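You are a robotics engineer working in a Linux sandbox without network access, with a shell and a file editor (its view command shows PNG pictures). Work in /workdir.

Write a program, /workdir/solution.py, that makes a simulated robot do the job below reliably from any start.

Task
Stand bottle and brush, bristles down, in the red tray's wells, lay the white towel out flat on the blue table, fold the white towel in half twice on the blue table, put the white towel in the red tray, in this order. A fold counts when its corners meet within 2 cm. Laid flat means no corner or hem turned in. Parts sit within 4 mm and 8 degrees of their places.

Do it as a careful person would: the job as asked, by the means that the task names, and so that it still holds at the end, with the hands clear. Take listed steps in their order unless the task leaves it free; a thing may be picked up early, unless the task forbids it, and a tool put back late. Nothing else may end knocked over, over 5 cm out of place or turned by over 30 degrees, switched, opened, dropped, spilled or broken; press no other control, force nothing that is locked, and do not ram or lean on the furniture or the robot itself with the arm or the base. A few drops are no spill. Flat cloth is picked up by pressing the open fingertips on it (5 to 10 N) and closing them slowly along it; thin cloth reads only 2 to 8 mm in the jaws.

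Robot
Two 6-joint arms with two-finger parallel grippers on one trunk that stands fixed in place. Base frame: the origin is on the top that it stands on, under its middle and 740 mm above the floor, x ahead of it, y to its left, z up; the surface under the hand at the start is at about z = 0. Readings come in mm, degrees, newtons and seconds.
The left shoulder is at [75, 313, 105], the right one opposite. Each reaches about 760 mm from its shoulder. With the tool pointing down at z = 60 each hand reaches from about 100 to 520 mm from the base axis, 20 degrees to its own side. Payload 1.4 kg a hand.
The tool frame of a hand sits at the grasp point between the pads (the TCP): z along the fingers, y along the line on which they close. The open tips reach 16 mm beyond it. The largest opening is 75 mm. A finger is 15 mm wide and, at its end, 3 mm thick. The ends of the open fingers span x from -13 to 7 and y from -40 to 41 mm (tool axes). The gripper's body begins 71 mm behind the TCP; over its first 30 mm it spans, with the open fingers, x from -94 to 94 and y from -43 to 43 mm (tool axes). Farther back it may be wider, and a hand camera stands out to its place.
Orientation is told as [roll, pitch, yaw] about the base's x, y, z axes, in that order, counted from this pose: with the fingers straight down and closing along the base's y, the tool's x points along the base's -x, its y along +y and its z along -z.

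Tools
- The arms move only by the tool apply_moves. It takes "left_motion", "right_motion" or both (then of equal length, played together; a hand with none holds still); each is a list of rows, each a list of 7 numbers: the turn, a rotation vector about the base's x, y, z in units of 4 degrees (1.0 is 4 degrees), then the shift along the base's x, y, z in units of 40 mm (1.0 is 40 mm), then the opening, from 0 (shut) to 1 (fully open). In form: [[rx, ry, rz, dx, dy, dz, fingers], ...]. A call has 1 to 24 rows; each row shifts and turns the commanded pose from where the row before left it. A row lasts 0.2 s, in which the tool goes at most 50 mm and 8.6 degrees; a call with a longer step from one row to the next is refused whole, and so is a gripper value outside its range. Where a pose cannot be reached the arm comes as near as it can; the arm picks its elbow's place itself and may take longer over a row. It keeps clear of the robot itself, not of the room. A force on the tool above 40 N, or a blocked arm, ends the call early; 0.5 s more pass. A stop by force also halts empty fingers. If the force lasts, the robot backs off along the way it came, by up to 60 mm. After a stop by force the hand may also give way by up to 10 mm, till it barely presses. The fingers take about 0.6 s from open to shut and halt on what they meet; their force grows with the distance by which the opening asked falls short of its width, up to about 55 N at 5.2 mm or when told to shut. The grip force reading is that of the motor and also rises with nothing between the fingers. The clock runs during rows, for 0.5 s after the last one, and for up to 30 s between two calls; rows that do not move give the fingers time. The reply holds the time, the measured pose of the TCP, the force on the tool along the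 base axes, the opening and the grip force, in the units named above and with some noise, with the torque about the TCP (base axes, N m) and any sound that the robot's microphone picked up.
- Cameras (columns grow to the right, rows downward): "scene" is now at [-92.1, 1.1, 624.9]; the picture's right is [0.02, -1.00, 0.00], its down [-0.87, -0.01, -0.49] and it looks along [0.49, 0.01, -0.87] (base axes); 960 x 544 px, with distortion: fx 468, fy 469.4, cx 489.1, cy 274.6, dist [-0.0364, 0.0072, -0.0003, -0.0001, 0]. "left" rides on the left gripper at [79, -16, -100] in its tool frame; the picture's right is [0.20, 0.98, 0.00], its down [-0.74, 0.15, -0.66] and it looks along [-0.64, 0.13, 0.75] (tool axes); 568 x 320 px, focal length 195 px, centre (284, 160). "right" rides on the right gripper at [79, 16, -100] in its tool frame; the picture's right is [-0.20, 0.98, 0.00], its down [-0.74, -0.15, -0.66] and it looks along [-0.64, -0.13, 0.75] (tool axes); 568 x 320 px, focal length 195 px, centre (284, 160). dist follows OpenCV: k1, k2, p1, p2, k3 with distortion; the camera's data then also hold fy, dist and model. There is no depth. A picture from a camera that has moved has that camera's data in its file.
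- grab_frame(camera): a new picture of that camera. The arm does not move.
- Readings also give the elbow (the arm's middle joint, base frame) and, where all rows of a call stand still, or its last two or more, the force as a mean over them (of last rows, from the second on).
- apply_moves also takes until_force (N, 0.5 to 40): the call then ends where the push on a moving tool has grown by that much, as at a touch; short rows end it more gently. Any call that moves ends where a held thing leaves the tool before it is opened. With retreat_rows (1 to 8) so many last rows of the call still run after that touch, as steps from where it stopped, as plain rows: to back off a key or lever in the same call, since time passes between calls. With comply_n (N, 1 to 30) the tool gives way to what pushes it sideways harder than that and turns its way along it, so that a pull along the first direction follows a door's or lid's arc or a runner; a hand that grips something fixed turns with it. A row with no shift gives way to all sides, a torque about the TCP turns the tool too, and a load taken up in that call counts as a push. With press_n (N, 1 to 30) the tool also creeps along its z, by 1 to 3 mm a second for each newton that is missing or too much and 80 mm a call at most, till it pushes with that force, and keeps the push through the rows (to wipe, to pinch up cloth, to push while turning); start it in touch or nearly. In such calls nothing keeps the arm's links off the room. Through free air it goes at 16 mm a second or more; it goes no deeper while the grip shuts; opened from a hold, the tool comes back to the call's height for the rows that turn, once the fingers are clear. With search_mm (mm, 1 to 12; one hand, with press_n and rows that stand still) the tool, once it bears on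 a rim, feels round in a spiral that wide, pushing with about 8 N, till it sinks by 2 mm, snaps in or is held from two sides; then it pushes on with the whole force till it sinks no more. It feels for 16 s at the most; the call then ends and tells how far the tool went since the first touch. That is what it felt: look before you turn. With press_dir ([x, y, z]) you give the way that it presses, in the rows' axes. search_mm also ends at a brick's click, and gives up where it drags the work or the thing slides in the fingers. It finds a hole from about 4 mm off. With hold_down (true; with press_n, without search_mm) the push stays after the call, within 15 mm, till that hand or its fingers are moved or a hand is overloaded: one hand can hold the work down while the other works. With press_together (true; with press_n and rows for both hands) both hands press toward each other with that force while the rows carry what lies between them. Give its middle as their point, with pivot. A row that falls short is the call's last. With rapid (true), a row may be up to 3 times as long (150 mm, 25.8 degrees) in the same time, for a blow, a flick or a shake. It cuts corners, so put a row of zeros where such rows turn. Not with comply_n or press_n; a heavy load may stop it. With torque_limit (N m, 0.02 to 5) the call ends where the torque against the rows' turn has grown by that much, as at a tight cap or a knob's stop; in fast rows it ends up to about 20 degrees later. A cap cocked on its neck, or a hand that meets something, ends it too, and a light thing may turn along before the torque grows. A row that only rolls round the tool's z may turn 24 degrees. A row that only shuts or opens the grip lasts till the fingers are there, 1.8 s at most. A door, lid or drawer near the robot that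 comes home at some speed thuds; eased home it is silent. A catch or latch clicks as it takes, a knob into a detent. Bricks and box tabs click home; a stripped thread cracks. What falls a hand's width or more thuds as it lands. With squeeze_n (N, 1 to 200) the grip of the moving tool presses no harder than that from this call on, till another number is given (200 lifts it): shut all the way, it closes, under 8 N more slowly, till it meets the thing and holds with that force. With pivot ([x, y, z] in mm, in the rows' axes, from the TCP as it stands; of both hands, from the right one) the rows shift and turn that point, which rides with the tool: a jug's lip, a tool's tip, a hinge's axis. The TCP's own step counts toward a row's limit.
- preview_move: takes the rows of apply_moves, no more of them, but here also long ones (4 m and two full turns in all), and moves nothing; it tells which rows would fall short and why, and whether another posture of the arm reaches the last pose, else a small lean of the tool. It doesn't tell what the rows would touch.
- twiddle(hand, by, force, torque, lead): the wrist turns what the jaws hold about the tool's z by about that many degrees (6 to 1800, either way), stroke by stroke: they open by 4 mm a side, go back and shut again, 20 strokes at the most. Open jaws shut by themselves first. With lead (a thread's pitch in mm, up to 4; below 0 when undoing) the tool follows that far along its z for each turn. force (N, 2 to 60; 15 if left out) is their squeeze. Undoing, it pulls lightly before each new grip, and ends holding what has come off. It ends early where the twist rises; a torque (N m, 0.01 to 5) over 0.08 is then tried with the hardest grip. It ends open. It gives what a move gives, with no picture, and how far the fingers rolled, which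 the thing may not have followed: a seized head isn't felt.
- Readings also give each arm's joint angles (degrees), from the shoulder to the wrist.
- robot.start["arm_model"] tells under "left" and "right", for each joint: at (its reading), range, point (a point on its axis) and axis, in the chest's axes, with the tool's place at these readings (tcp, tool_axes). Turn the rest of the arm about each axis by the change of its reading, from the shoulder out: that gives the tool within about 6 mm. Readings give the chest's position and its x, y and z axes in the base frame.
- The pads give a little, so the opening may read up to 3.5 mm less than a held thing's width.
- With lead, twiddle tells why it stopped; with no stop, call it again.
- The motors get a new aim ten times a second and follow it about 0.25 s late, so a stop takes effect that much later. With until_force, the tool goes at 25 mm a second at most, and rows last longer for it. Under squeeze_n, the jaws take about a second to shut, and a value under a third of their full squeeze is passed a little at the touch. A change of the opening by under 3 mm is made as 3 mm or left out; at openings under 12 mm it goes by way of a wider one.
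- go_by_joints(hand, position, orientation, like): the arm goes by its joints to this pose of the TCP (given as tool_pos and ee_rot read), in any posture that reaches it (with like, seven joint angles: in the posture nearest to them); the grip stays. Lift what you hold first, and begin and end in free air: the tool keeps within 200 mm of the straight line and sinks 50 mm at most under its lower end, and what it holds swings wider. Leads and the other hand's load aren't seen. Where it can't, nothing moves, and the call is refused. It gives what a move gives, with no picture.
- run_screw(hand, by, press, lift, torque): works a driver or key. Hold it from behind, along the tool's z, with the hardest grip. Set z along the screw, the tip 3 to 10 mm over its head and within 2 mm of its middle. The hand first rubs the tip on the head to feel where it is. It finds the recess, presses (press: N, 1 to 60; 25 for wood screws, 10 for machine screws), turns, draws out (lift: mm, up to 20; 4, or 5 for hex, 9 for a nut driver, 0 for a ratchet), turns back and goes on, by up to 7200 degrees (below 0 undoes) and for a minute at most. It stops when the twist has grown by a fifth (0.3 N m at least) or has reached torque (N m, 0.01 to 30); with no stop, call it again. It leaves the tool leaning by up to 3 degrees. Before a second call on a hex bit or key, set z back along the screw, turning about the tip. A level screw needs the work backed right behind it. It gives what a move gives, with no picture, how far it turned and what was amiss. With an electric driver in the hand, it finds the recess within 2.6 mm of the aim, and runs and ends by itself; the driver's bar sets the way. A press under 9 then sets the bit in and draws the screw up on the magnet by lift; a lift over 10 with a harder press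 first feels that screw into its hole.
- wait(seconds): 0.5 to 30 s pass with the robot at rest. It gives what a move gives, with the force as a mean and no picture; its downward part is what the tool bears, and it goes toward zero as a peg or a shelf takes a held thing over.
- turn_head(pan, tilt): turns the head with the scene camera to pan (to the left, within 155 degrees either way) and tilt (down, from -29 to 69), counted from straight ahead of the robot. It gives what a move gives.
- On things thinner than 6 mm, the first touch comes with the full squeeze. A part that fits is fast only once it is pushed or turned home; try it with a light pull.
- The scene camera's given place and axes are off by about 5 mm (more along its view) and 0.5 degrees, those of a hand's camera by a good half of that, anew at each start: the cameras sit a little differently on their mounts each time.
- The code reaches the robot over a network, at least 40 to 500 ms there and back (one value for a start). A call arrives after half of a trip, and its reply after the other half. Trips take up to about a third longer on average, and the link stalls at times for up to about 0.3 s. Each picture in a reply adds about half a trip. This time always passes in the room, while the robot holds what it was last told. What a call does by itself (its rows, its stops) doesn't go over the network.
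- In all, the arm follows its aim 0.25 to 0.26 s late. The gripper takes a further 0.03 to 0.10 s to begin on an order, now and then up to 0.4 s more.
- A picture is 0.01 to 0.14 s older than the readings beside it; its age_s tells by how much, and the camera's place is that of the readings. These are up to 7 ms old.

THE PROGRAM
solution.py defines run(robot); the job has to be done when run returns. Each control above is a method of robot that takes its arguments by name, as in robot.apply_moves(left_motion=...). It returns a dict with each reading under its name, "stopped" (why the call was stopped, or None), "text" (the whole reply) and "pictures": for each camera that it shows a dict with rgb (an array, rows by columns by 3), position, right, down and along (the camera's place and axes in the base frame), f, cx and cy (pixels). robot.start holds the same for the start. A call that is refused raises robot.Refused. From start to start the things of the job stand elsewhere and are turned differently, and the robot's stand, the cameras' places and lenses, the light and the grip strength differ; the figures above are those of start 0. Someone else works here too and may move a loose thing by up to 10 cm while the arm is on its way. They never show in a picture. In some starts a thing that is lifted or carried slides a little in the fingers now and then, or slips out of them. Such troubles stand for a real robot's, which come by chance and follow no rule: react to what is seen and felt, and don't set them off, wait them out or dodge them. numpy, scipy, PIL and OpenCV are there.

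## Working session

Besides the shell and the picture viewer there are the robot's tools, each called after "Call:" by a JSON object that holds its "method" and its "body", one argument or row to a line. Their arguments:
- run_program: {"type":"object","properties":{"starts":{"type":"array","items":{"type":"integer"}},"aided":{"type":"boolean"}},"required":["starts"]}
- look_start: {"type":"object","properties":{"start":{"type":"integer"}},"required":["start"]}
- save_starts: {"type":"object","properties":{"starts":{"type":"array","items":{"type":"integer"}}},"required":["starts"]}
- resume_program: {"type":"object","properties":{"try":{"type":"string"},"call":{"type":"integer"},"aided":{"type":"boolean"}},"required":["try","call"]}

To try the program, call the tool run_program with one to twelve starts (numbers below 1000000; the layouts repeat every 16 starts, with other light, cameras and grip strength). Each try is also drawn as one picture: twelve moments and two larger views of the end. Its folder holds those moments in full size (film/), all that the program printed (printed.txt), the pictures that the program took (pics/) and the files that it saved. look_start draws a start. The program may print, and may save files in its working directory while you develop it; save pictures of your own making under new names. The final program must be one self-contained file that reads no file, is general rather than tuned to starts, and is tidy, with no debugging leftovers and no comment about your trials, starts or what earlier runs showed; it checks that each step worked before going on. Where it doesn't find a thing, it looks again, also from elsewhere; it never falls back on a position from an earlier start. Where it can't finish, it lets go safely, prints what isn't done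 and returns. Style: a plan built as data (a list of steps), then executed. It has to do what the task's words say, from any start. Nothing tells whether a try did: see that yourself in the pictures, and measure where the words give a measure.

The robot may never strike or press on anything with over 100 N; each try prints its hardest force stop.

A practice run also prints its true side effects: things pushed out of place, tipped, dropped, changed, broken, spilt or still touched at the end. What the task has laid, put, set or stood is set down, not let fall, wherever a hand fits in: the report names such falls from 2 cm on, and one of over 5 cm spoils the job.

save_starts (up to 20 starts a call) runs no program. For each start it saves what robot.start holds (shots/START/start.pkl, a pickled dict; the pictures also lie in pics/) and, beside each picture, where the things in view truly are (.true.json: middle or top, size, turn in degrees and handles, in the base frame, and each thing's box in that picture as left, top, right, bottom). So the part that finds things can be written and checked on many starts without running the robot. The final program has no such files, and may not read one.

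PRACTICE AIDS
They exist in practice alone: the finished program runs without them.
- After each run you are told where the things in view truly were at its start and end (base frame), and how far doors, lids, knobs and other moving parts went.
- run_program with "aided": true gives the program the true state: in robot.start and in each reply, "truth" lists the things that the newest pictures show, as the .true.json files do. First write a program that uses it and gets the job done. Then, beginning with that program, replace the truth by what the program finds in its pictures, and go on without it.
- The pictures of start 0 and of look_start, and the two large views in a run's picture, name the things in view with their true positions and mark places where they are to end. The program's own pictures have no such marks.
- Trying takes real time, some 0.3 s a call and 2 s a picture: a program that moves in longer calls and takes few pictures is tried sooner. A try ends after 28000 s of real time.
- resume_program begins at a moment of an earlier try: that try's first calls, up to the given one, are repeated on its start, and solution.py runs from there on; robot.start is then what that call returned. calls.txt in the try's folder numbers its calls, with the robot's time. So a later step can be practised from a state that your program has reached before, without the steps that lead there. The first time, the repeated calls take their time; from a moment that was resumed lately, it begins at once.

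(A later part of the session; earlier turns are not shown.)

Call:
{"method": "run_program", "body": {
  "starts": [0,1,2,3,4,5,6,7,8,9,14,15],
  "aided": true
}}

```text
start 0: the program ran to its end; ended at 186 s after 122 calls; force stops 0; side effects: none; picture: runs/091_start0/film.png
truly, at the start (base frame, mm): green spotter bottle middle [471.0, 396.0, 62.0], turned 180.0 degrees; tamping brush middle [511.0, 201.0, 53.0], turned -144.0 degrees; white towel middle [343.0, -215.0, 9.0], its own corners [[350.0, -307.0, 9.0], [555.0, -96.0, 18.0], [234.0, -71.0, 3.0], [179.0, -355.0, 3.0]], 67% lying open; blue table top [265.0, 10.0, 0.0], turned -90.0 degrees; red tray top [265.0, 168.0, 4.0], turned 90.0 degrees; red tray middle [265.0, 200.0, 18.0], turned 90.0 degrees; red carpet disc middle [291.0, -570.0, 24.0], turned 90.0 degrees; blue carpet disc middle [237.0, -570.0, 24.0], turned 90.0 degrees; clear press plate middle [255.0, 830.0, 20.0], turned 90.0 degrees; disc stand middle [210.0, -570.0, 9.0], turned 90.0 degrees; clear press plate middle [165.0, 830.0, 20.0], turned 90.0 degrees; green carpet disc middle [183.0, -570.0, 24.0], turned 90.0 degrees; plate board middle [165.0, 830.0, 9.0], turned 90.0 degrees; collecting vial middle [300.0, -665.0, 28.0], turned 90.0 degrees; yellow carpet disc middle [129.0, -570.0, 24.0], turned 90.0 degrees; collecting vial middle [248.0, -665.0, 28.0], turned 90.0 degrees
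truly, at the end (base frame, mm): green spotter bottle middle [220.0, 331.0, 66.0], turned 98.0 degrees; tamping brush middle [311.0, 331.0, 57.0], turned -89.0 degrees; white towel middle [343.0, -215.0, 9.0], its own corners [[350.0, -307.0, 9.0], [555.0, -96.0, 18.0], [234.0, -71.0, 3.0], [179.0, -355.0, 3.0]], 67% lying open; blue table top [265.0, 10.0, 0.0], turned -90.0 degrees; red tray top [265.0, 167.0, 4.0], turned 90.0 degrees; white extractor lid middle [65.0, -745.0, 21.0], turned 90.0 degrees; leaflet middle [-109.0, -870.0, 133.0], turned 90.0 degrees; clear press plate middle [75.0, 830.0, 20.0], turned 90.0 degrees; collecting vial middle [196.0, -665.0, 28.0], turned 90.0 degrees; residue extractor middle [222.0, -860.0, 46.0], turned 90.0 degrees; clear press plate middle [165.0, 830.0, 20.0], turned 90.0 degrees; plate board middle [165.0, 830.0, 9.0], turned 90.0 degrees; collecting vial middle [248.0, -665.0, 28.0], turned 90.0 degrees; green carpet disc middle [183.0, -570.0, 24.0], turned 90.0 degrees; clear press plate middle [255.0, 830.0, 20.0], turned 90.0 degrees; disc stand middle [210.0, -570.0, 9.0], turned 90.0 degrees
stand the bottle in its well: dropped for practice

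start 1: the program ran to its end; ended at 477 s after 290 calls; force stops 0; side effects: none; picture: runs/091_start1/film.png
truly, at the start (base frame, mm): green spotter bottle middle [452.0, 267.0, 62.0], turned 42.0 degrees; tamping brush middle [479.0, 104.0, 53.0], turned 165.0 degrees; white towel middle [327.0, -183.0, 9.0], its own corners [[318.0, -276.0, 9.0], [557.0, -104.0, 18.0], [245.0, -23.0, 3.0], [141.0, -293.0, 3.0]], 67% lying open; blue table top [265.0, 10.0, 0.0], turned -90.0 degrees; red tray top [265.0, 168.0, 4.0], turned 90.0 degrees; red tray middle [265.0, 200.0, 18.0], turned 90.0 degrees; red carpet disc middle [291.0, -570.0, 24.0], turned 90.0 degrees; blue carpet disc middle [237.0, -570.0, 24.0], turned 90.0 degrees; disc stand middle [210.0, -570.0, 9.0], turned 90.0 degrees; green carpet disc middle [183.0, -570.0, 24.0], turned 90.0 degrees; clear press plate middle [255.0, 830.0, 20.0], turned 90.0 degrees; clear press plate middle [165.0, 830.0, 20.0], turned 90.0 degrees; plate board middle [165.0, 830.0, 9.0], turned 90.0 degrees; collecting vial middle [300.0, -665.0, 28.0], turned 90.0 degrees; yellow carpet disc middle [129.0, -570.0, 24.0], turned 90.0 degrees; clear press plate middle [75.0, 830.0, 20.0], turned 90.0 degrees
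truly, at the end (base frame, mm): green spotter bottle middle [271.0, 168.0, 23.0], turned 50.0 degrees; tamping brush middle [479.0, 104.0, 53.0], turned 165.0 degrees; white towel middle [327.0, -183.0, 9.0], its own corners [[318.0, -276.0, 9.0], [557.0, -104.0, 18.0], [245.0, -23.0, 3.0], [141.0, -293.0, 3.0]], 67% lying open; blue table top [265.0, 10.0, 0.0], turned -90.0 degrees; red tray top [265.0, 168.0, 4.0], turned 90.0 degrees; white extractor lid middle [65.0, -745.0, 21.0], turned 90.0 degrees; leaflet middle [-109.0, -870.0, 133.0], turned 90.0 degrees; collecting vial middle [196.0, -665.0, 28.0], turned 90.0 degrees; residue extractor middle [222.0, -860.0, 46.0], turned 90.0 degrees; clear press plate middle [75.0, 830.0, 20.0], turned 90.0 degrees; collecting vial middle [248.0, -665.0, 28.0], turned 90.0 degrees; green carpet disc middle [183.0, -570.0, 24.0], turned 90.0 degrees; plate board middle [165.0, 830.0, 9.0], turned 90.0 degrees; disc stand middle [210.0, -570.0, 9.0], turned 90.0 degrees; blue carpet disc middle [237.0, -570.0, 24.0], turned 90.0 degrees; collecting vial middle [300.0, -665.0, 28.0], turned 90.0 degrees
stand the bottle in its well: dropped for practice
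Not done: stand the bottle in its well; stand the brush in its well

start 2: the program ran to its end; ended at 169 s after 116 calls; force stops 0; side effects: none; picture: runs/091_start2/film.png
truly, at the start (base frame, mm): green spotter bottle middle [456.0, 115.0, 62.0], turned 118.0 degrees; tamping brush middle [476.0, 297.0, 53.0], turned 25.0 degrees; white towel middle [354.0, -200.0, 9.0], its own corners [[397.0, -282.0, 9.0], [503.0, -8.0, 18.0], [198.0, -110.0, 3.0], [258.0, -394.0, 3.0]], 67% lying open; blue table top [265.0, 10.0, 0.0], turned -90.0 degrees; red tray top [265.0, 168.0, 4.0], turned 90.0 degrees; red tray middle [265.0, 200.0, 18.0], turned 90.0 degrees; red carpet disc middle [291.0, -570.0, 24.0], turned 90.0 degrees; blue carpet disc middle [237.0, -570.0, 24.0], turned 90.0 degrees; disc stand middle [210.0, -570.0, 9.0], turned 90.0 degrees; green carpet disc middle [183.0, -570.0, 24.0], turned 90.0 degrees; collecting vial middle [300.0, -665.0, 28.0], turned 90.0 degrees; yellow carpet disc middle [129.0, -570.0, 24.0], turned 90.0 degrees; collecting vial middle [248.0, -665.0, 28.0], turned 90.0 degrees; collecting vial middle [196.0, -665.0, 28.0], turned 90.0 degrees
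truly, at the end (base frame, mm): green spotter bottle middle [220.0, 332.0, 66.0], turned 107.0 degrees; tamping brush middle [311.0, 331.0, 57.0], turned 90.0 degrees; white towel middle [354.0, -200.0, 9.0], its own corners [[397.0, -282.0, 9.0], [503.0, -8.0, 18.0], [198.0, -110.0, 3.0], [258.0, -394.0, 3.0]], 67% lying open; blue table top [265.0, 10.0, 0.0], turned -90.0 degrees; red tray top [265.0, 168.0, 4.0], turned 90.0 degrees; white extractor lid middle [65.0, -745.0, 21.0], turned 90.0 degrees; leaflet middle [-109.0, -870.0, 133.0], turned 90.0 degrees; collecting vial middle [196.0, -665.0, 28.0], turned 90.0 degrees; clear press plate middle [75.0, 830.0, 20.0], turned 90.0 degrees; residue extractor middle [222.0, -860.0, 46.0], turned 90.0 degrees; collecting vial middle [248.0, -665.0, 28.0], turned 90.0 degrees; clear press plate middle [165.0, 830.0, 20.0], turned 90.0 degrees; green carpet disc middle [183.0, -570.0, 24.0], turned 90.0 degrees; plate board middle [165.0, 830.0, 9.0], turned 90.0 degrees; disc stand middle [210.0, -570.0, 9.0], turned 90.0 degrees; blue carpet disc middle [237.0, -570.0, 24.0], turned 90.0 degrees
stand the bottle in its well: dropped for practice

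start 3: the program ran to its end; ended at 156 s after 108 calls; force stops 0; side effects: none; picture: runs/091_start3/film.png
truly, at the start (base frame, mm): green spotter bottle middle [426.0, 75.0, 62.0], turned -162.0 degrees; tamping brush middle [414.0, 279.0, 53.0], turned -138.0 degrees; white towel middle [285.0, -236.0, 9.0], its own corners [[341.0, -310.0, 9.0], [401.0, -22.0, 18.0], [116.0, -173.0, 3.0], [222.0, -443.0, 3.0]], 67% lying open; blue table top [265.0, 10.0, 0.0], turned -90.0 degrees; red tray top [265.0, 168.0, 4.0], turned 90.0 degrees; red tray middle [265.0, 200.0, 18.0], turned 90.0 degrees; red carpet disc middle [291.0, -570.0, 24.0], turned 90.0 degrees; blue carpet disc middle [237.0, -570.0, 24.0], turned 90.0 degrees; disc stand middle [210.0, -570.0, 9.0], turned 90.0 degrees; green carpet disc middle [183.0, -570.0, 24.0], turned 90.0 degrees; collecting vial middle [300.0, -665.0, 28.0], turned 90.0 degrees; yellow carpet disc middle [129.0, -570.0, 24.0], turned 90.0 degrees; collecting vial middle [248.0, -665.0, 28.0], turned 90.0 degrees; collecting vial middle [196.0, -665.0, 28.0], turned 90.0 degrees
truly, at the end (base frame, mm): green spotter bottle middle [219.0, 331.0, 66.0], turned -128.0 degrees; tamping brush middle [310.0, 331.0, 57.0], turned -90.0 degrees; white towel middle [285.0, -236.0, 9.0], its own corners [[341.0, -310.0, 9.0], [401.0, -22.0, 18.0], [116.0, -173.0, 3.0], [222.0, -443.0, 3.0]], 67% lying open; blue table top [265.0, 10.0, 0.0], turned -90.0 degrees; red tray top [265.0, 168.0, 4.0], turned 90.0 degrees; white extractor lid middle [65.0, -745.0, 21.0], turned 90.0 degrees; leaflet middle [-109.0, -870.0, 133.0], turned 90.0 degrees; collecting vial middle [196.0, -665.0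, 28.0], turned 90.0 degrees; clear press plate middle [75.0, 830.0, 20.0], turned 90.0 degrees; residue extractor middle [222.0, -860.0, 46.0], turned 90.0 degrees; collecting vial middle [248.0, -665.0, 28.0], turned 90.0 degrees; green carpet disc middle [183.0, -570.0, 24.0], turned 90.0 degrees; clear press plate middle [165.0, 830.0, 20.0], turned 90.0 degrees; plate board middle [165.0, 830.0, 9.0], turned 90.0 degrees; disc stand middle [210.0, -570.0, 9.0], turned 90.0 degrees; blue carpet disc middle [237.0, -570.0, 24.0], turned 90.0 degrees
stand the bottle in its well: dropped for practice

start 4: the program ran to its end; ended at 452 s after 267 calls; force stops 0; side effects: none; picture: runs/091_start4/film.png
truly, at the start (base frame, mm): green spotter bottle middle [413.0, 335.0, 62.0], turned -110.0 degrees; tamping brush middle [459.0, 2.0, 53.0], turned 8.0 degrees; white towel middle [270.0, -149.0, 9.0], its own corners [[302.0, -236.0, 9.0], [442.0, 22.0, 19.0], [127.0, -39.0, 3.0], [149.0, -328.0, 3.0]], 67% lying open; blue table top [265.0, 10.0, 0.0], turned -90.0 degrees; red tray top [265.0, 168.0, 4.0], turned 90.0 degrees; red tray middle [265.0, 200.0, 18.0], turned 90.0 degrees; red carpet disc middle [291.0, -570.0, 24.0], turned 90.0 degrees; blue carpet disc middle [237.0, -570.0, 24.0], turned 90.0 degrees; disc stand middle [210.0, -570.0, 9.0], turned 90.0 degrees; green carpet disc middle [183.0, -570.0, 24.0], turned 90.0 degrees; clear press plate middle [255.0, 830.0, 20.0], turned 90.0 degrees; clear press plate middle [165.0, 830.0, 20.0], turned 90.0 degrees; plate board middle [165.0, 830.0, 9.0], turned 90.0 degrees; collecting vial middle [300.0, -665.0, 28.0], turned 90.0 degrees; yellow carpet disc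 middle [129.0, -570.0, 24.0], turned 90.0 degrees; collecting vial middle [248.0, -665.0, 28.0], turned 90.0 degrees
truly, at the end (base frame, mm): green spotter bottle middle [272.0, 173.0, 23.0], turned -125.0 degrees; tamping brush middle [459.0, 2.0, 53.0], turned 8.0 degrees; white towel middle [270.0, -149.0, 9.0], its own corners [[302.0, -236.0, 9.0], [442.0, 22.0, 19.0], [127.0, -39.0, 3.0], [149.0, -328.0, 3.0]], 67% lying open; blue table top [265.0, 10.0, 0.0], turned -90.0 degrees; red tray top [265.0, 168.0, 4.0], turned 90.0 degrees; white extractor lid middle [65.0, -745.0, 21.0], turned 90.0 degrees; leaflet middle [-109.0, -870.0, 133.0], turned 90.0 degrees; collecting vial middle [196.0, -665.0, 28.0], turned 90.0 degrees; clear press plate middle [75.0, 830.0, 20.0], turned 90.0 degrees; residue extractor middle [222.0, -860.0, 46.0], turned 90.0 degrees; collecting vial middle [248.0, -665.0, 28.0], turned 90.0 degrees; plate board middle [165.0, 830.0, 9.0], turned 90.0 degrees; green carpet disc middle [183.0, -570.0, 24.0], turned 90.0 degrees; disc stand middle [210.0, -570.0, 9.0], turned 90.0 degrees; blue carpet disc middle [237.0, -570.0, 24.0], turned 90.0 degrees; collecting vial middle [300.0, -665.0, 28.0], turned 90.0 degrees
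stand the bottle in its well: dropped for practice
Not done: stand the bottle in its well; stand the brush in its well

start 5: the program ran to its end; ended at 333 s after 232 calls; force stops 9, the hardest at 53 N; side effects: none; picture: runs/091_start5/film.png
truly, at the start (base frame, mm): green spotter bottle middle [493.0, -15.0, 62.0], turned -85.0 degrees; tamping brush middle [527.0, 221.0, 53.0], turned -32.0 degrees; white towel middle [319.0, -284.0, 9.0], its own corners [[321.0, -377.0, 9.0], [538.0, -178.0, 18.0], [219.0, -135.0, 3.0], [147.0, -416.0, 3.0]], 67% lying open; blue table top [265.0, -40.0, 0.0], turned -90.0 degrees; red tray top [265.0, 118.0, 4.0], turned 90.0 degrees; red tray middle [265.0, 150.0, 18.0], turned 90.0 degrees; red carpet disc middle [291.0, -620.0, 24.0], turned 90.0 degrees; blue carpet disc middle [237.0, -620.0, 24.0], turned 90.0 degrees; disc stand middle [210.0, -620.0, 9.0], turned 90.0 degrees; green carpet disc middle [183.0, -620.0, 24.0], turned 90.0 degrees; yellow carpet disc middle [129.0, -620.0, 24.0], turned 90.0 degrees; collecting vial middle [300.0, -715.0, 28.0], turned 90.0 degrees
truly, at the end (base frame, mm): green spotter bottle middle [220.0, 282.0, 66.0], turned -125.0 degrees; tamping brush middle [310.0, 281.0, 57.0], turned -90.0 degrees; white towel middle [319.0, -284.0, 9.0], its own corners [[321.0, -377.0, 9.0], [538.0, -178.0, 18.0], [219.0, -135.0, 3.0], [147.0, -416.0, 3.0]], 67% lying open; blue table top [265.0, -40.0, 0.0], turned -90.0 degrees; red tray top [265.0, 118.0, 4.0], turned 90.0 degrees; white extractor lid middle [65.0, -795.0, 21.0], turned 90.0 degrees; collecting vial middle [144.0, -715.0, 28.0], turned 90.0 degrees; clear press plate middle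 [75.0, 780.0, 20.0], turned 90.0 degrees; leaflet middle [-109.0, -920.0, 133.0], turned 90.0 degrees; collecting vial middle [196.0, -715.0, 28.0], turned 90.0 degrees; plate board middle [165.0, 780.0, 9.0], turned 90.0 degrees; green carpet disc middle [183.0, -620.0, 24.0], turned 90.0 degrees; collecting vial middle [248.0, -715.0, 28.0], turned 90.0 degrees; residue extractor middle [222.0, -910.0, 46.0], turned 90.0 degrees; disc stand middle [210.0, -620.0, 9.0], turned 90.0 degrees; blue carpet disc middle [237.0, -620.0, 24.0], turned 90.0 degrees
stand the bottle in its well: dropped for practice
stand the bottle in its well: the bottle does not sit well in the fingers

start 6: the program ran to its end; ended at 352 s after 193 calls; force stops 0; side effects: none; picture: runs/091_start6/film.png
truly, at the start (base frame, mm): green spotter bottle middle [431.0, 157.0, 62.0], turned 112.0 degrees; tamping brush middle [498.0, 232.0, 53.0], turned -131.0 degrees; white towel middle [336.0, -199.0, 9.0], its own corners [[324.0, -291.0, 9.0], [569.0, -129.0, 18.0], [260.0, -36.0, 3.0], [146.0, -302.0, 3.0]], 67% lying open; blue table top [265.0, 10.0, 0.0], turned -90.0 degrees; red tray top [265.0, 168.0, 4.0], turned 90.0 degrees; red tray middle [265.0, 200.0, 18.0], turned 90.0 degrees; red carpet disc middle [291.0, -570.0, 24.0], turned 90.0 degrees; blue carpet disc middle [237.0, -570.0, 24.0], turned 90.0 degrees; disc stand middle [210.0, -570.0, 9.0], turned 90.0 degrees; green carpet disc middle [183.0, -570.0, 24.0], turned 90.0 degrees; collecting vial middle [300.0, -665.0, 28.0], turned 90.0 degrees; yellow carpet disc middle [129.0, -570.0, 24.0], turned 90.0 degrees; collecting vial middle [248.0, -665.0, 28.0], turned 90.0 degrees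; collecting vial middle [196.0, -665.0, 28.0], turned 90.0 degrees
truly, at the end (base frame, mm): green spotter bottle middle [219.0, 331.0, 66.0], turned 168.0 degrees; tamping brush middle [311.0, 332.0, 57.0], turned -90.0 degrees; white towel middle [336.0, -199.0, 9.0], its own corners [[324.0, -291.0, 9.0], [569.0, -129.0, 18.0], [260.0, -36.0, 3.0], [146.0, -302.0, 3.0]], 67% lying open; blue table top [265.0, 10.0, 0.0], turned -90.0 degrees; red tray top [265.0, 167.0, 4.0], turned 90.0 degrees; white extractor lid middle [65.0, -745.0, 21.0], turned 90.0 degrees; leaflet middle [-109.0, -870.0, 133.0], turned 90.0 degrees; collecting vial middle [196.0, -665.0, 28.0], turned 90.0 degrees; residue extractor middle [222.0, -860.0, 46.0], turned 90.0 degrees; clear press plate middle [165.0, 830.0, 20.0], turned 90.0 degrees; plate board middle [165.0, 830.0, 9.0], turned 90.0 degrees; collecting vial middle [248.0, -665.0, 28.0], turned 90.0 degrees; green carpet disc middle [183.0, -570.0, 24.0], turned 90.0 degrees; clear press plate middle [255.0, 830.0, 20.0], turned 90.0 degrees; disc stand middle [210.0, -570.0, 9.0], turned 90.0 degrees; blue carpet disc middle [237.0, -570.0, 24.0], turned 90.0 degrees
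stand the bottle in its well: dropped for practice
stand the bottle in its well: the bottle is not in the fingers
stand the bottle in its well: the bottle is not in the fingers

start 7: the program ran to its end; ended at 148 s after 108 calls; force stops 0; side effects: none; picture: runs/091_start7/film.png
truly, at the start (base frame, mm): green spotter bottle middle [450.0, 3.0, 62.0], turned 151.0 degrees; tamping brush middle [516.0, 230.0, 53.0], turned -33.0 degrees; white towel middle [265.0, -324.0, 9.0], its own corners [[280.0, -415.0, 9.0], [468.0, -189.0, 18.0], [146.0, -188.0, 3.0], [112.0, -476.0, 3.0]], 67% lying open; blue table top [265.0, -90.0, 0.0], turned -90.0 degrees; red tray top [265.0, 68.0, 4.0], turned 90.0 degrees; red tray middle [265.0, 100.0, 18.0], turned 90.0 degrees; red carpet disc middle [291.0, -670.0, 24.0], turned 90.0 degrees; blue carpet disc middle [237.0, -670.0, 24.0], turned 90.0 degrees; disc stand middle [210.0, -670.0, 9.0], turned 90.0 degrees; green carpet disc middle [183.0, -670.0, 24.0], turned 90.0 degrees
truly, at the end (base frame, mm): green spotter bottle middle [221.0, 231.0, 66.0], turned 102.0 degrees; tamping brush middle [310.0, 231.0, 57.0], turned -89.0 degrees; white towel middle [265.0, -324.0, 9.0], its own corners [[280.0, -415.0, 9.0], [468.0, -189.0, 18.0], [146.0, -188.0, 3.0], [112.0, -476.0, 3.0]], 67% lying open; blue table top [265.0, -90.0, 0.0], turned -90.0 degrees; red tray top [265.0, 68.0, 4.0], turned 90.0 degrees; clear press plate middle [75.0, 730.0, 20.0], turned 90.0 degrees; white extractor lid middle [65.0, -845.0, 21.0], turned 90.0 degrees; collecting vial middle [144.0, -765.0, 28.0], turned 90.0 degrees; plate board middle [165.0, 730.0, 9.0], turned 90.0 degrees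; yellow carpet disc middle [129.0, -670.0, 24.0], turned 90.0 degrees; collecting vial middle [196.0, -765.0, 28.0], turned 90.0 degrees; leaflet middle [-109.0, -970.0, 133.0], turned 90.0 degrees; green carpet disc middle [183.0, -670.0, 24.0], turned 90.0 degrees; clear press plate middle [255.0, 730.0, 20.0], turned 90.0 degrees; collecting vial middle [248.0, -765.0, 28.0], turned 90.0 degrees; disc stand middle [210.0, -670.0, 9.0], turned 90.0 degrees
stand the bottle in its well: dropped for practice

start 8: the program ran to its end; ended at 144 s after 95 calls; force stops 0; side effects: none; picture: runs/091_start8/film.png
truly, at the start (base frame, mm): green spotter bottle middle [464.0, 70.0, 62.0], turned -161.0 degrees; tamping brush middle [482.0, 248.0, 53.0], turned 1.0 degrees; white towel middle [281.0, -312.0, 9.0], its own corners [[329.0, -391.0, 9.0], [418.0, -111.0, 18.0], [119.0, -232.0, 3.0], [197.0, -511.0, 3.0]], 66% lying open; blue table top [265.0, -90.0, 0.0], turned -90.0 degrees; red tray top [265.0, 68.0, 4.0], turned 90.0 degrees; red tray middle [265.0, 100.0, 18.0], turned 90.0 degrees; red carpet disc middle [291.0, -670.0, 24.0], turned 90.0 degrees; blue carpet disc middle [237.0, -670.0, 24.0], turned 90.0 degrees; disc stand middle [210.0, -670.0, 9.0], turned 90.0 degrees; green carpet disc middle [183.0, -670.0, 24.0], turned 90.0 degrees
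truly, at the end (base frame, mm): green spotter bottle middle [221.0, 231.0, 66.0], turned -139.0 degrees; tamping brush middle [311.0, 231.0, 57.0], turned -89.0 degrees; white towel middle [281.0, -312.0, 9.0], its own corners [[329.0, -391.0, 9.0], [418.0, -111.0, 18.0], [119.0, -232.0, 3.0], [197.0, -511.0, 3.0]], 66% lying open; blue table top [265.0, -90.0, 0.0], turned -90.0 degrees; red tray top [265.0, 67.0, 4.0], turned 90.0 degrees; collecting vial middle [144.0, -765.0, 28.0], turned 90.0 degrees; clear press plate middle [75.0, 730.0, 20.0], turned 90.0 degrees; white extractor lid middle [65.0, -845.0, 21.0], turned 90.0 degrees; collecting vial middle [196.0, -765.0, 28.0], turned 90.0 degrees; plate board middle [165.0, 730.0, 9.0], turned 90.0 degrees; disc stand middle [210.0, -670.0, 9.0], turned 90.0 degrees; collecting vial middle [248.0, -765.0, 28.0], turned 90.0 degrees; blue carpet disc middle [237.0, -670.0, 24.0], turned 90.0 degrees; leaflet middle [-109.0, -970.0, 133.0], turned 90.0 degrees; clear press plate middle [255.0, 730.0, 20.0], turned 90.0 degrees; collecting vial middle [300.0, -765.0, 28.0], turned 90.0 degrees
stand the bottle in its well: dropped for practice

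start 9: the program ran to its end; ended at 310 s after 270 calls; force stops 0; side effects: none; picture: runs/091_start9/film.png
truly, at the start (base frame, mm): green spotter bottle middle [423.0, 122.0, 62.0], turned -107.0 degrees; tamping brush middle [537.0, 190.0, 53.0], turned 138.0 degrees; white towel middle [300.0, -242.0, 9.0], its own corners [[330.0, -330.0, 9.0], [477.0, -75.0, 18.0], [160.0, -129.0, 3.0], [175.0, -418.0, 3.0]], 66% lying open; blue table top [265.0, 10.0, 0.0], turned -90.0 degrees; red tray top [265.0, 168.0, 4.0], turned 90.0 degrees; red tray middle [265.0, 200.0, 18.0], turned 90.0 degrees; red carpet disc middle [291.0, -570.0, 24.0], turned 90.0 degrees; blue carpet disc middle [237.0, -570.0, 24.0], turned 90.0 degrees; disc stand middle [210.0, -570.0, 9.0], turned 90.0 degrees; green carpet disc middle [183.0, -570.0, 24.0], turned 90.0 degrees; collecting vial middle [300.0, -665.0, 28.0], turned 90.0 degrees; yellow carpet disc middle [129.0, -570.0, 24.0], turned 90.0 degrees; collecting vial middle [248.0, -665.0, 28.0], turned 90.0 degrees; collecting vial middle [196.0, -665.0, 28.0], turned 90.0 degrees
truly, at the end (base frame, mm): green spotter bottle middle [218.0, 330.0, 66.0], turned -83.0 degrees; tamping brush middle [310.0, 329.0, 57.0], turned 89.0 degrees; white towel middle [300.0, -242.0, 9.0], its own corners [[330.0, -330.0, 9.0], [477.0, -75.0, 18.0], [160.0, -129.0, 3.0], [175.0, -418.0, 3.0]], 66% lying open; blue table top [265.0, 10.0, 0.0], turned -90.0 degrees; red tray top [261.0, 166.0, 4.0], turned 89.0 degrees; white extractor lid middle [65.0, -745.0, 21.0], turned 90.0 degrees; leaflet middle [-109.0, -870.0, 133.0], turned 90.0 degrees; collecting vial middle [144.0, -665.0, 28.0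], turned 90.0 degrees; collecting vial middle [196.0, -665.0, 28.0], turned 90.0 degrees; clear press plate middle [75.0, 830.0, 20.0], turned 90.0 degrees; yellow carpet disc middle [129.0, -570.0, 24.0], turned 90.0 degrees; residue extractor middle [222.0, -860.0, 46.0], turned 90.0 degrees; collecting vial middle [248.0, -665.0, 28.0], turned 90.0 degrees; green carpet disc middle [183.0, -570.0, 24.0], turned 90.0 degrees; plate board middle [165.0, 830.0, 9.0], turned 90.0 degrees; disc stand middle [210.0, -570.0, 9.0], turned 90.0 degrees
stand the bottle in its well: dropped for practice
stand the bottle in its well: the bottle does not go into its well

start 14: the program ran to its end; ended at 270 s after 139 calls; force stops 0; side effects: none; picture: runs/091_start14/film.png
truly, at the start (base frame, mm): green spotter bottle middle [414.0, 442.0, 62.0], turned -119.0 degrees; tamping brush middle [508.0, 315.0, 53.0], turned 20.0 degrees; white towel middle [238.0, -129.0, 9.0], its own corners [[279.0, -212.0, 9.0], [391.0, 60.0, 18.0], [83.0, -36.0, 3.0], [138.0, -321.0, 3.0]], 67% lying open; blue table top [265.0, 60.0, 0.0], turned -90.0 degrees; red tray top [265.0, 218.0, 4.0], turned 90.0 degrees; red carpet disc middle [291.0, -520.0, 24.0], turned 90.0 degrees; red tray middle [265.0, 250.0, 18.0], turned 90.0 degrees; blue carpet disc middle [237.0, -520.0, 24.0], turned 90.0 degrees; disc stand middle [210.0, -520.0, 9.0], turned 90.0 degrees; green carpet disc middle [183.0, -520.0, 24.0], turned 90.0 degrees; collecting vial middle [300.0, -615.0, 28.0], turned 90.0 degrees; yellow carpet disc middle [129.0, -520.0, 24.0], turned 90.0 degrees; collecting vial middle [248.0, -615.0, 28.0], turned 90.0 degrees; clear press plate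 middle [165.0, 880.0, 20.0], turned 90.0 degrees; clear press plate middle [255.0, 880.0, 20.0], turned 90.0 degrees; plate board middle [165.0, 880.0, 9.0], turned 90.0 degrees
truly, at the end (base frame, mm): green spotter bottle middle [220.0, 381.0, 66.0], turned -79.0 degrees; tamping brush middle [218.0, 466.0, 12.0], turned 154.0 degrees; white towel middle [238.0, -129.0, 9.0], its own corners [[279.0, -212.0, 9.0], [391.0, 60.0, 18.0], [83.0, -36.0, 3.0], [138.0, -321.0, 3.0]], 67% lying open; blue table top [265.0, 60.0, 0.0], turned -90.0 degrees; red tray top [265.0, 218.0, 4.0], turned 90.0 degrees; leaflet middle [-109.0, -820.0, 133.0], turned 90.0 degrees; white extractor lid middle [65.0, -695.0, 21.0], turned 90.0 degrees; residue extractor middle [222.0, -810.0, 46.0], turned 90.0 degrees; collecting vial middle [196.0, -615.0, 28.0], turned 90.0 degrees; clear press plate middle [75.0, 880.0, 20.0], turned 90.0 degrees; clear press plate middle [165.0, 880.0, 20.0], turned 90.0 degrees; plate board middle [165.0, 880.0, 9.0], turned 90.0 degrees; collecting vial middle [248.0, -615.0, 28.0], turned 90.0 degrees; green carpet disc middle [183.0, -520.0, 24.0], turned 90.0 degrees; clear press plate middle [255.0, 880.0, 20.0], turned 90.0 degrees; collecting vial middle [300.0, -615.0, 28.0], turned 90.0 degrees
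stand the brush in its well: dropped for practice
stand the brush in its well: the brush is no longer there
stand the brush in its well: the brush is no longer there
stand the brush in its well: the brush is no longer there
stand the brush in its well: the brush is no longer there
stand the brush in its well: no hand fits to the brush
stand the brush in its well: the brush is no longer there
stand the brush in its well: the brush is no longer there
stand the brush in its well: the brush is no longer there
stand the brush in its well: the brush is no longer there
Not done: stand the brush in its well

start 15: the program ran to its end; ended at 150 s after 124 calls; force stops 0; side effects: none; picture: runs/091_start15/film.png
truly, at the start (base frame, mm): green spotter bottle middle [537.0, 229.0, 62.0], turned -44.0 degrees; tamping brush middle [499.0, 307.0, 53.0], turned 177.0 degrees; white towel middle [246.0, -147.0, 9.0], its own corners [[295.0, -226.0, 9.0], [380.0, 56.0, 18.0], [83.0, -69.0, 3.0], [165.0, -348.0, 3.0]], 67% lying open; blue table top [265.0, 110.0, 0.0], turned -90.0 degrees; red tray top [265.0, 268.0, 4.0], turned 90.0 degrees; red tray middle [265.0, 300.0, 18.0], turned 90.0 degrees; red carpet disc middle [291.0, -470.0, 24.0], turned 90.0 degrees; disc stand middle [210.0, -470.0, 9.0], turned 90.0 degrees; green carpet disc middle [183.0, -470.0, 24.0], turned 90.0 degrees; collecting vial middle [300.0, -565.0, 28.0], turned 90.0 degrees; collecting vial middle [248.0, -565.0, 28.0], turned 90.0 degrees; yellow carpet disc middle [129.0, -470.0, 24.0], turned 90.0 degrees; collecting vial middle [196.0, -565.0, 28.0], turned 90.0 degrees; collecting vial middle [144.0, -565.0, 28.0], turned 90.0 degrees
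truly, at the end (base frame, mm): green spotter bottle middle [221.0, 432.0, 66.0], turned -40.0 degrees; tamping brush middle [311.0, 430.0, 57.0], turned 90.0 degrees; white towel middle [246.0, -147.0, 9.0], its own corners [[295.0, -226.0, 9.0], [380.0, 56.0, 18.0], [83.0, -69.0, 3.0], [165.0, -348.0, 3.0]], 67% lying open; blue table top [265.0, 110.0, 0.0], turned -90.0 degrees; red tray top [265.0, 268.0, 4.0], turned 90.0 degrees; leaflet middle [-109.0, -770.0, 133.0], turned 90.0 degrees; white extractor lid middle [65.0, -645.0, 21.0], turned 90.0 degrees; residue extractor middle [222.0, -760.0, 46.0], turned 90.0 degrees; collecting vial middle [144.0, -565.0, 28.0], turned 90.0 degrees; collecting vial middle [196.0, -565.0, 28.0], turned 90.0 degrees; collecting vial middle [248.0, -565.0, 28.0], turned 90.0 degrees; yellow carpet disc middle [129.0, -470.0, 24.0], turned 90.0 degrees; green carpet disc middle [183.0, -470.0, 24.0], turned 90.0 degrees; collecting vial middle [300.0, -565.0, 28.0], turned 90.0 degrees; disc stand middle [210.0, -470.0, 9.0], turned 90.0 degrees; blue carpet disc middle [237.0, -470.0, 24.0], turned 90.0 degrees
stand the bottle in its well: dropped for practice
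```

```bash
cd /workdir; cp final_089.py solution.py; for s in 1 4 5 6 9 14; do echo == $s; grep -E "DROPPED|plan|taken|laid|hangs|trouble|CUT|find" runs/091_start$s/notes.txt | cut -c1-190 | head -24; done
```

```text
== 1
   4.8 find bottle 0.67 None
   4.8 plan grip left [461.8 260.9  -0.6] [ -0.1   0.1 100. ] [ 34.   -3.3 -94. ] -6
  11.1 find bottle 0.66 None
  28.3 DROPPED bottle [244.3 319.7 154.2]
  28.3 trouble L [244.3, 319.7, 154.2] [11.3, -13.3, -32.1] F[2.0, -0.6, 2.5] o74.6 g0.0 R [29.7, -757.6, 189.6] [-0.2, -24.9, -93.7] F[0.9, 2.8, -1.6] o75.0 g0.0 
  35.9 find bottle None (0.65, array([303.8, 337.3,  40. ]), array([-99.2,   8.4,   9.4]))
  35.9 plan waist left [303.8 337.3  40. ] [-99.2   8.4   9.4] [   0.    0. -100.] -5
  45.7 find bottle 0.47 (0.61, array([285.6, 337.6,  11.9]), array([-80.8,  -2.6,  58.8]))
  45.7 plan waist left [285.6 337.6  11.9] [-80.8  -2.6  58.8] [   0.    0. -100.] 2
  53.1 find bottle None (0.77, array([298.9, 333.5,  43.4]), array([-99.4,   5. ,  10.2]))
  53.1 plan waist left [298.9 333.5  43.4] [-99.4   5.   10.2] [   0.    0. -100.] -3
  61.1 find bottle None (0.83, array([298.9, 333.3,  42.9]), array([-99.4,   5.2,   9.8]))
  85.6 taken L [245.9, 343.6, 53.1] [2.7, -8.9, -2.9] F[-0.2, 0.4, 2.3] o36.5 g56.7 
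  92.4 laid L [271.6, 157.1, 27.8] [2.1, -14.5, -34.3] F[0.5, -0.2, 3.8] o36.5 g56.6 
 101.1 find bottle None (0.89, array([329.4, 123.8,  16.6]), array([-78.5,  61.9,   0.1]))
 101.1 plan waist left [329.4 123.8  16.6] [-78.5  61.9   0.1] [   0.    0. -100.] -38
 110.8 find bottle None (0.91, array([313.2, 120.2,  19.8]), array([-83.2,  55.5,  -0.1]))
 136.0 taken L [272.4, 158.4, 27.3] [0.0, -1.8, -32.6] F[-0.5, -0.2, 1.0] o36.5 g56.2 
 142.8 laid L [270.9, 157.9, 27.9] [0.1, -3.1, -33.6] F[0.5, 0.1, 3.4] o36.5 g56.1 
 151.4 find bottle None (0.88, array([328.5, 123.8,  16.6]), array([-78.1,  62.4,   0.1]))
 151.4 plan waist left [328.5 123.8  16.6] [-78.1  62.4   0.1] [   0.    0. -100.] -39
 161.1 find bottle None (0.91, array([311.9, 120.1,  19.6]), array([-82.6,  56.4,  -0.3]))
 183.7 taken L [272.4, 157.9, 28.8] [-0.1, -1.7, -32.9] F[-1.1, 0.2, 1.3] o36.7 g56.6 
 190.4 laid L [272.5, 158.4, 29.4] [-0.1, -3.0, -33.6] F[0.9, -0.1, 3.2] o36.7 g56.2 
== 4
   4.8 find bottle 0.71 None
   4.8 plan grip left [426.  332.5   0.1] [  0.   -0.1 100. ] [ 34.1   3.  -94. ] 5
  11.3 find bottle 0.68 None
  29.7 DROPPED bottle [197.1 325.2 154.2]
  29.7 trouble L [197.1, 325.2, 154.2] [10.5, -33.9, 28.2] F[1.0, -0.7, 1.5] o75.0 g0.0 R [27.3, -756.0, 190.9] [-0.1, -24.9, -93.9] F[0.5, 0.7, 0.0] o75.0 g0.0 
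  36.5 find bottle None (0.71, array([247.4, 334.1,  43.1]), array([-90.4, -39.7,  15.8]))
  36.5 plan waist left [247.4 334.1  43.1] [-90.4 -39.7  15.8] [   0.    0. -100.] 24
  45.9 find bottle None (0.65, array([240.5, 332.7,  46.2]), array([-90. , -41.3,  14. ]))
  61.4 CUT L [184.8, 312.8, 68.8] [-5.6, -17.6, 27.1] F[-0.5, 0.9, 2.1] o54.9 g0.1  row 3 (row 3: the arm would meet the robot's body; short by 4.0 mm and 0.0 degrees)
  65.4 taken L [184.9, 312.4, 69.1] [-5.7, -17.6, 27.1] F[-0.3, 0.3, 1.8] o36.3 g49.5 
  71.9 CUT L [276.3, 162.3, 40.4] [-6.1, -26.5, -29.0] F[-0.8, 2.6, -0.1] o36.3 g49.5 stopped in row 6 (left hand): the force on the tool changed 
  73.3 laid L [276.2, 161.9, 40.3] [-5.8, -26.5, -29.3] F[-1.3, 0.9, 3.3] o36.3 g49.4 
  82.0 find bottle None (0.89, array([347.1, 132.8,  17. ]), array([-86.1,  50.9,   0.1]))
  82.0 plan waist left [347.1 132.8  17. ] [-86.1  50.9   0.1] [   0.    0. -100.] -31
  91.7 find bottle None (0.91, array([330.1, 126.4,  21.4]), array([-87.2,  48.9,  -2.2]))
 111.9 taken L [284.1, 155.5, 26.8] [0.3, -1.7, -29.0] F[0.0, -0.8, 2.8] o36.6 g48.0 
 118.8 laid L [276.6, 162.2, 26.9] [0.4, -2.2, -32.5] F[0.9, -0.7, 3.9] o36.6 g48.8 
 127.5 find bottle None (0.89, array([335.9, 133.4,  16.3]), array([-82.5,  56.6,  -0.1]))
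 127.5 plan waist left [335.9 133.4  16.3] [-82.5  56.6  -0.1] [   0.    0. -100.] -34
 137.3 find bottle None (0.94, array([317.9, 126.8,  20.7]), array([-83.9,  54.3,  -0.9]))
 154.6 taken L [273.9, 160.3, 24.3] [-0.2, -1.7, -32.1] F[-0.3, 0.9, 2.4] o36.9 g48.9 
 161.6 laid L [276.3, 162.7, 24.2] [-0.2, -2.1, -32.4] F[0.6, 0.0, 3.4] o36.9 g49.1 
 170.3 find bottle None (0.9, array([337.9, 135.4,  16.2]), array([-82.7,  56.2,   0.1]))
 170.3 plan waist left [337.9 135.4  16.2] [-82.7  56.2   0.1] [   0.    0. -100.] -34
== 5
   4.8 find bottle 0.7 None
   4.8 plan grip left [500.1 -14.7  -0.2] [ -0.  -0. 100.] [ 41.9 -30.  -85.7] -36
  13.7 find bottle 0.65 None
  37.1 CUT L [199.8, 302.4, 150.9] [-7.9, -13.2, -54.5] F[-1.4, -0.7, -0.4] o74.9 g0.0  row 4 (row 4: joint 4 at its end (1 is at the shoulder); short by 23.0 mm and 0.0 degrees)
  37.1 DROPPED bottle [199.8 302.4 150.9]
  37.1 trouble L [199.8, 302.4, 150.9] [-7.9, -13.2, -54.5] F[-1.4, -0.7, -0.4] o74.9 g0.0 R [28.9, -758.0, 189.0] [-0.1, -24.8, -93.8] F[-0.7, 0.1, 0.8] o74.9 g0.0  row 4 (row 4: joint 4 at
  47.0 find bottle None (0.74, array([216.3, 269.1,  53.7]), array([-29.8, -94.6, -12.7]))
  47.0 plan top left [216.3 269.1  53.7] [-29.8 -94.6 -12.7] [   0.    0. -100.] -107
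  60.7 find bottle None (0.68, array([204.3, 274.6,  47.4]), array([-22. , -97.1,  -9. ]))
  79.8 CUT L [176.1, 186.2, 54.1] [15.8, -5.0, -110.4] F[-1.1, 0.3, 6.6] o39.0 g0.0 stopped in row 1 (left hand): the force on the tool passed i
  82.4 CUT L [176.3, 186.2, 54.0] [15.7, -4.9, -110.4] F[-1.7, 0.5, 7.5] o39.0 g0.1 stopped in row 1 (left hand): the force on the tool passed i
  85.1 CUT L [176.5, 186.3, 53.9] [15.4, -4.6, -110.2] F[-0.8, -0.5, 6.3] o39.0 g0.0 stopped in row 1 (left hand): the force on the tool passed i
  87.0 CUT L [176.6, 185.7, 53.7] [14.8, -3.9, -110.1] F[-0.8, 0.8, 5.3] o39.0 g0.0 stopped in row 1 (left hand): the force on the tool passed i
  89.2 CUT L [177.3, 186.1, 53.7] [14.7, -3.6, -109.1] F[-1.3, 1.2, 6.4] o39.0 g0.0 stopped in row 1 (left hand): the force on the tool passed i
  91.1 CUT L [178.0, 185.9, 53.5] [13.5, -2.2, -108.9] F[-0.7, 0.3, 5.6] o39.0 g0.0 stopped in row 1 (left hand): the force on the tool passed i
  93.2 CUT L [177.8, 185.3, 53.2] [12.7, -1.2, -109.0] F[-1.3, 0.7, 6.3] o39.0 g0.1 stopped in row 1 (left hand): the force on the tool passed i
  96.1 CUT L [175.9, 191.4, 52.0] [9.9, 2.4, -107.0] F[-0.3, -0.8, 3.9] o39.0 g1.0 stopped in row 1 (left hand): the force on the tool passed i
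  99.3 CUT L [177.4, 192.1, 51.7] [7.1, 6.8, -106.8] F[-0.2, 0.6, 3.6] o39.0 g0.4 stopped in row 3 (left hand): the force on the tool passed i
 103.3 taken L [177.8, 188.0, 48.6] [7.2, 6.0, -106.6] F[-0.8, -0.8, 0.9] o0.0 g43.8 
 103.3 trouble L [177.8, 188.0, 48.6] [7.2, 6.0, -106.6] F[-0.8, -0.8, 0.9] o0.0 g43.8 R [28.9, -758.3, 188.6] [-0.1, -24.7, -93.9] F[-0.3, -0.4, -0.5] o74.9 g0.1 
 115.3 find bottle None (0.83, array([339.1, 174. ,  39.5]), array([-60.7, -79.4,   2.4]))
 115.3 plan waist left [339.1 174.   39.5] [-60.7 -79.4   2.4] [   0.    0. -100.] -127
 128.7 find bottle None (0.91, array([334.4, 170.4,  17.8]), array([-56.5, -82.4,   4.3]))
 150.8 taken L [312.1, 135.5, 27.5] [5.0, -0.1, -124.0] F[-0.7, -1.5, 2.9] o36.7 g56.1 
== 6
   4.8 find bottle 0.73 None
   4.8 plan grip left [426.9 156.4  -0.5] [ -0.1  -0.  100. ] [ 31.8 -12.5 -94. ] -21
  13.2 find bottle 0.68 None
  34.8 DROPPED bottle [238.2 312.7 152.9]
  34.8 trouble L [238.2, 312.7, 152.9] [7.5, -4.4, -37.1] F[1.5, -0.7, 0.6] o74.9 g0.1 R [27.8, -757.0, 191.4] [-0.2, -24.7, -93.8] F[-0.1, 3.1, -1.0] o74.9 g0.1 
  43.7 find bottle None (0.85, array([348.8, 161.8,  16.6]), array([-72.1, -69.3,   0.3]))
  43.7 plan top left [348.8 161.8  16.6] [-72.1 -69.3   0.3] [   0.    0. -100.] -136
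  59.5 find bottle None (0.84, array([355.5, 151.8,  16.9]), array([-75.2, -65.9,   2.6]))
  83.6 taken L [275.0, 78.9, 23.4] [1.8, 0.3, -138.3] F[-1.1, 1.2, 0.3] o20.5 g52.6 
 102.9 CUT L [199.9, 71.6, 112.4] [-0.9, -12.7, 0.6] F[-0.5, 0.1, 0.7] o0.0 g6.0 stopped in row 9 (left hand): the held thing left the tool; 
 106.2 trouble L [199.5, 73.5, 150.2] [-0.8, -12.5, 0.6] F[-1.2, 1.8, -2.3] o0.0 g5.7 R [27.3, -758.3, 190.8] [-0.2, -24.8, -93.9] F[0.2, -0.3, 0.4] o74.9 g0.0 
 116.4 find bottle 0.59 (0.64, array([196.8,  75.9,  17.7]), array([-14.4,  -3.8,  98.9]))
 116.4 plan grip left [191.2  74.3  -0.3] [ -0.1  -0.  100. ] [ 17.2 -29.6 -94. ] -60
 129.4 find bottle 0.54 (0.56, array([206.9,  55.5,  14.1]), array([-17.3,  16.7,  97.1]))
 129.4 plan grip left [208.8  47.9   1.3] [-11.   13.3  98.5] [ 17.4 -29.5 -94. ] -59
 136.8 find bottle 0.52 (0.56, array([206.6,  58. ,  13.2]), array([-16.4,  14. ,  97.6]))
 162.7 CUT L [211.6, 193.6, 161.0] [4.0, -22.3, -52.7] F[0.3, -1.0, 1.1] o0.0 g41.4 stopped in row 5 (left hand): the held thing left the tool; 
 162.7 trouble L [211.6, 193.6, 161.0] [4.0, -22.3, -52.7] F[0.3, -1.0, 1.1] o0.0 g41.4 R [27.3, -758.1, 190.6] [-0.2, -24.8, -93.9] F[-0.6, -0.1, 0.5] o74.9 g0.1 stopped in row 5 (left hand
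 174.8 find bottle None (0.93, array([220.8, 153.1,  16.7]), array([ 92.6, -37.7,   0. ]))
 174.8 plan top left [220.8 153.1  16.7] [ 92.6 -37.7   0. ] [   0.    0. -100.] -22
 186.0 find bottle None (0.9, array([228.9, 155.7,  15.6]), array([ 90.1, -43. ,   6.2]))
 212.4 taken L [320.1, 109.7, 34.1] [-1.0, -3.8, -25.6] F[-1.5, 1.4, 0.9] o20.8 g52.1 
 229.2 hangs [191.1  79.3  36.9] [ -1.4  -2.1 100. ]
 262.2 find brush 0.74 None
== 9
   4.7 find bottle 0.7 None
   4.7 plan grip left [419.  117.9  -0.1] [ -0.1  -0.  100. ] [ 30.5 -15.5 -94. ] -27
  11.8 find bottle 0.64 None
  33.6 DROPPED bottle [272.1 278.1 162.1]
  33.6 trouble L [272.1, 278.1, 162.1] [-13.9, -14.1, -30.6] F[2.8, -1.0, 1.3] o75.0 g0.0 R [29.1, -756.3, 193.2] [0.1, -25.4, -93.9] F[-0.1, -1.1, 0.9] o75.0 g0.0 
  41.3 find bottle 0.65 (0.83, array([300.2, 194.1,  14.9]), array([-85.8, -51.3,   0.4]))
  41.3 plan top left [300.2 194.1  14.9] [-85.8 -51.3   0.4] [   0.    0. -100.] -149
  55.3 find bottle None (0.87, array([308.1, 213.6,  17. ]), array([-86.8, -49.7,   2.9]))
  74.1 taken L [224.8, 159.6, 28.9] [4.1, 1.1, -150.4] F[-1.2, -0.4, 2.4] o20.9 g54.9 
  91.3 hangs [129.7  77.3  58.6] [58.4 -3.7 81.1]
  99.5 CUT L [218.2, 328.2, 136.9] [1.2, -34.7, 8.9] F[0.6, -1.1, 0.6] o21.1 g49.0  row 5 (row 5: the arm would meet the robot's body; short by 4.0 mm and 7.0 degrees)
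 102.3 CUT L [219.9, 328.6, 135.8] [1.4, -35.0, 8.6] F[0.7, 0.2, 1.0] o21.1 g49.1  row 1 (row 1: the arm would meet the robot's body; short by 5.0 mm and 3.0 degrees)
 103.1 CUT L [220.7, 328.7, 134.7] [1.4, -35.1, 8.6] F[0.6, 0.0, 0.9] o21.1 g49.5  row 1 (row 1: the arm would meet the robot's body; short by 9.0 mm and 0.0 degrees)
 103.8 CUT L [220.7, 328.7, 134.6] [1.4, -35.1, 8.6] F[0.8, 0.9, 1.0] o21.1 g49.0  row 1 (row 1: the arm would meet the robot's body; short by 9.0 mm and 0.0 degrees)
 104.6 CUT L [220.7, 328.7, 134.6] [1.4, -35.1, 8.6] F[-0.2, 1.0, -0.3] o21.1 g48.7  row 1 (row 1: the arm would meet the robot's body; short by 9.0 mm and 0.0 degrees)
 105.4 CUT L [220.7, 328.7, 134.5] [1.4, -35.1, 8.6] F[0.5, 1.2, 0.7] o21.1 g49.4  row 1 (row 1: the arm would meet the robot's body; short by 9.0 mm and 0.0 degrees)
 106.6 CUT L [221.0, 328.8, 134.6] [1.4, -35.2, 8.6] F[0.5, 0.3, 0.2] o21.1 g48.9  row 1 (row 1: the arm would meet the robot's body; short by 4.0 mm and 4.0 degrees)
 107.4 CUT L [221.0, 328.8, 134.6] [1.4, -35.1, 8.6] F[0.6, -0.3, 0.0] o21.1 g48.9  row 1 (row 1: the arm would meet the robot's body; short by 7.0 mm and 0.0 degrees)
 108.2 CUT L [220.9, 328.8, 134.5] [1.4, -35.1, 8.6] F[-0.7, -0.5, -0.5] o21.1 g48.6  row 1 (row 1: the arm would meet the robot's body; short by 8.0 mm and 0.0 degrees)
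 108.9 CUT L [220.9, 328.8, 134.5] [1.4, -35.1, 8.6] F[0.1, 0.2, 0.3] o21.1 g48.5  row 1 (row 1: the arm would meet the robot's body; short by 7.0 mm and 0.0 degrees)
 109.7 CUT L [220.9, 328.8, 134.4] [1.4, -35.1, 8.6] F[-0.8, 0.3, 0.1] o21.1 g48.7  row 1 (row 1: the arm would meet the robot's body; short by 8.0 mm and 0.0 degrees)
 110.9 CUT L [220.9, 328.8, 134.4] [1.4, -35.1, 8.6] F[0.7, 0.1, -0.3] o21.1 g49.6  row 1 (row 1: the arm would meet the robot's body; short by 3.0 mm and 4.0 degrees)
 111.7 CUT L [220.9, 328.8, 134.3] [1.4, -35.1, 8.6] F[-0.6, -0.2, -0.4] o21.1 g48.4  row 1 (row 1: the arm would meet the robot's body; short by 7.0 mm and 0.0 degrees)
 112.5 CUT L [220.9, 328.8, 134.3] [1.4, -35.1, 8.6] F[0.1, 0.3, 0.4] o21.1 g48.9  row 1 (row 1: the arm would meet the robot's body; short by 7.0 mm and 0.0 degrees)
== 14
   4.7 find bottle 0.65 (0.65, array([402.7, 436.4,  16.3]), array([77.1, 63.7, -0. ]))
   4.7 plan grip left [413.8 445.2   0. ] [ -0.   -0.1 100. ] [ 31.6  13.  -94. ] 22
  11.0 find bottle 0.63 (0.48, array([430.9, 446.4,  17. ]), array([92.4, 37.7, -6.9]))
  58.5 find brush 0.8 None
  58.5 plan grip left [508.  316.3  -0.1] [ -0.   0. 100.] [ 34.2   1.2 -94. ] 2
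  63.6 find brush 0.74 None
  86.2 DROPPED brush [256.8 397.7 177.5]
  86.2 trouble L [256.8, 397.7, 177.5] [9.4, -10.2, 55.9] F[3.2, -0.2, 3.1] o74.9 g0.2 R [28.3, -757.5, 191.3] [-0.3, -25.1, -93.8] F[-0.6, 0.4, 0.3] o74.9 g0.0 
  89.2 find brush None (0.7, array([263.4, 440. ,  16.6]), array([-91.9,  39.3,  -0. ]))
  89.2 plan top left [263.4 440.   16.6] [-91.9  39.3  -0. ] [   0.    0. -100.] -203
 101.2 find brush None None
 101.2 trouble L [215.9, 467.5, 166.9] [-5.5, 1.2, 156.4] F[-0.8, 0.8, 1.0] o46.0 g0.2 R [28.2, -757.8, 191.1] [-0.3, -25.1, -93.8] F[0.0, 2.2, -1.4] o74.9 g0.0 
 109.1 find brush None (0.71, array([263.8, 440.7,  16.2]), array([-92.3,  38.6,   0.2]))
 109.1 plan waist left [263.8 440.7  16.2] [-92.3  38.6   0.2] [   0.    0. -100.] -203
 121.1 find brush None None
 121.1 trouble L [209.4, 465.6, 153.4] [-1.9, 1.1, 157.1] F[-0.5, 0.5, 2.0] o41.0 g0.0 R [28.2, -758.0, 191.0] [-0.3, -25.1, -93.8] F[0.0, 1.5, 0.4] o74.9 g0.0 
 129.0 find brush None (0.7, array([263.2, 440. ,  16.6]), array([-91.9,  39.5,  -0. ]))
 129.0 plan top left [263.2 440.   16.6] [-91.9  39.5  -0. ] [   0.    0. -100.] -203
 140.4 find brush None None
 140.4 trouble L [211.0, 466.7, 164.6] [-4.5, 1.5, 156.6] F[-0.4, 0.0, -0.3] o46.0 g0.0 R [28.2, -758.2, 190.9] [-0.2, -25.2, -93.8] F[-0.1, -1.0, 0.4] o74.9 g0.0 
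 148.0 find brush None (0.7, array([263.3, 439.9,  16.6]), array([-91.9,  39.5,  -0. ]))
 148.0 plan waist left [263.3 439.9  16.6] [-91.9  39.5  -0. ] [   0.    0. -100.] -203
 160.1 find brush None None
 160.1 trouble L [210.2, 463.3, 155.4] [-2.1, 1.1, 156.2] F[-0.2, 1.9, 0.9] o41.0 g0.0 R [28.2, -758.3, 190.7] [-0.2, -25.1, -93.8] F[-0.1, 0.3, 0.6] o74.9 g0.1 
```

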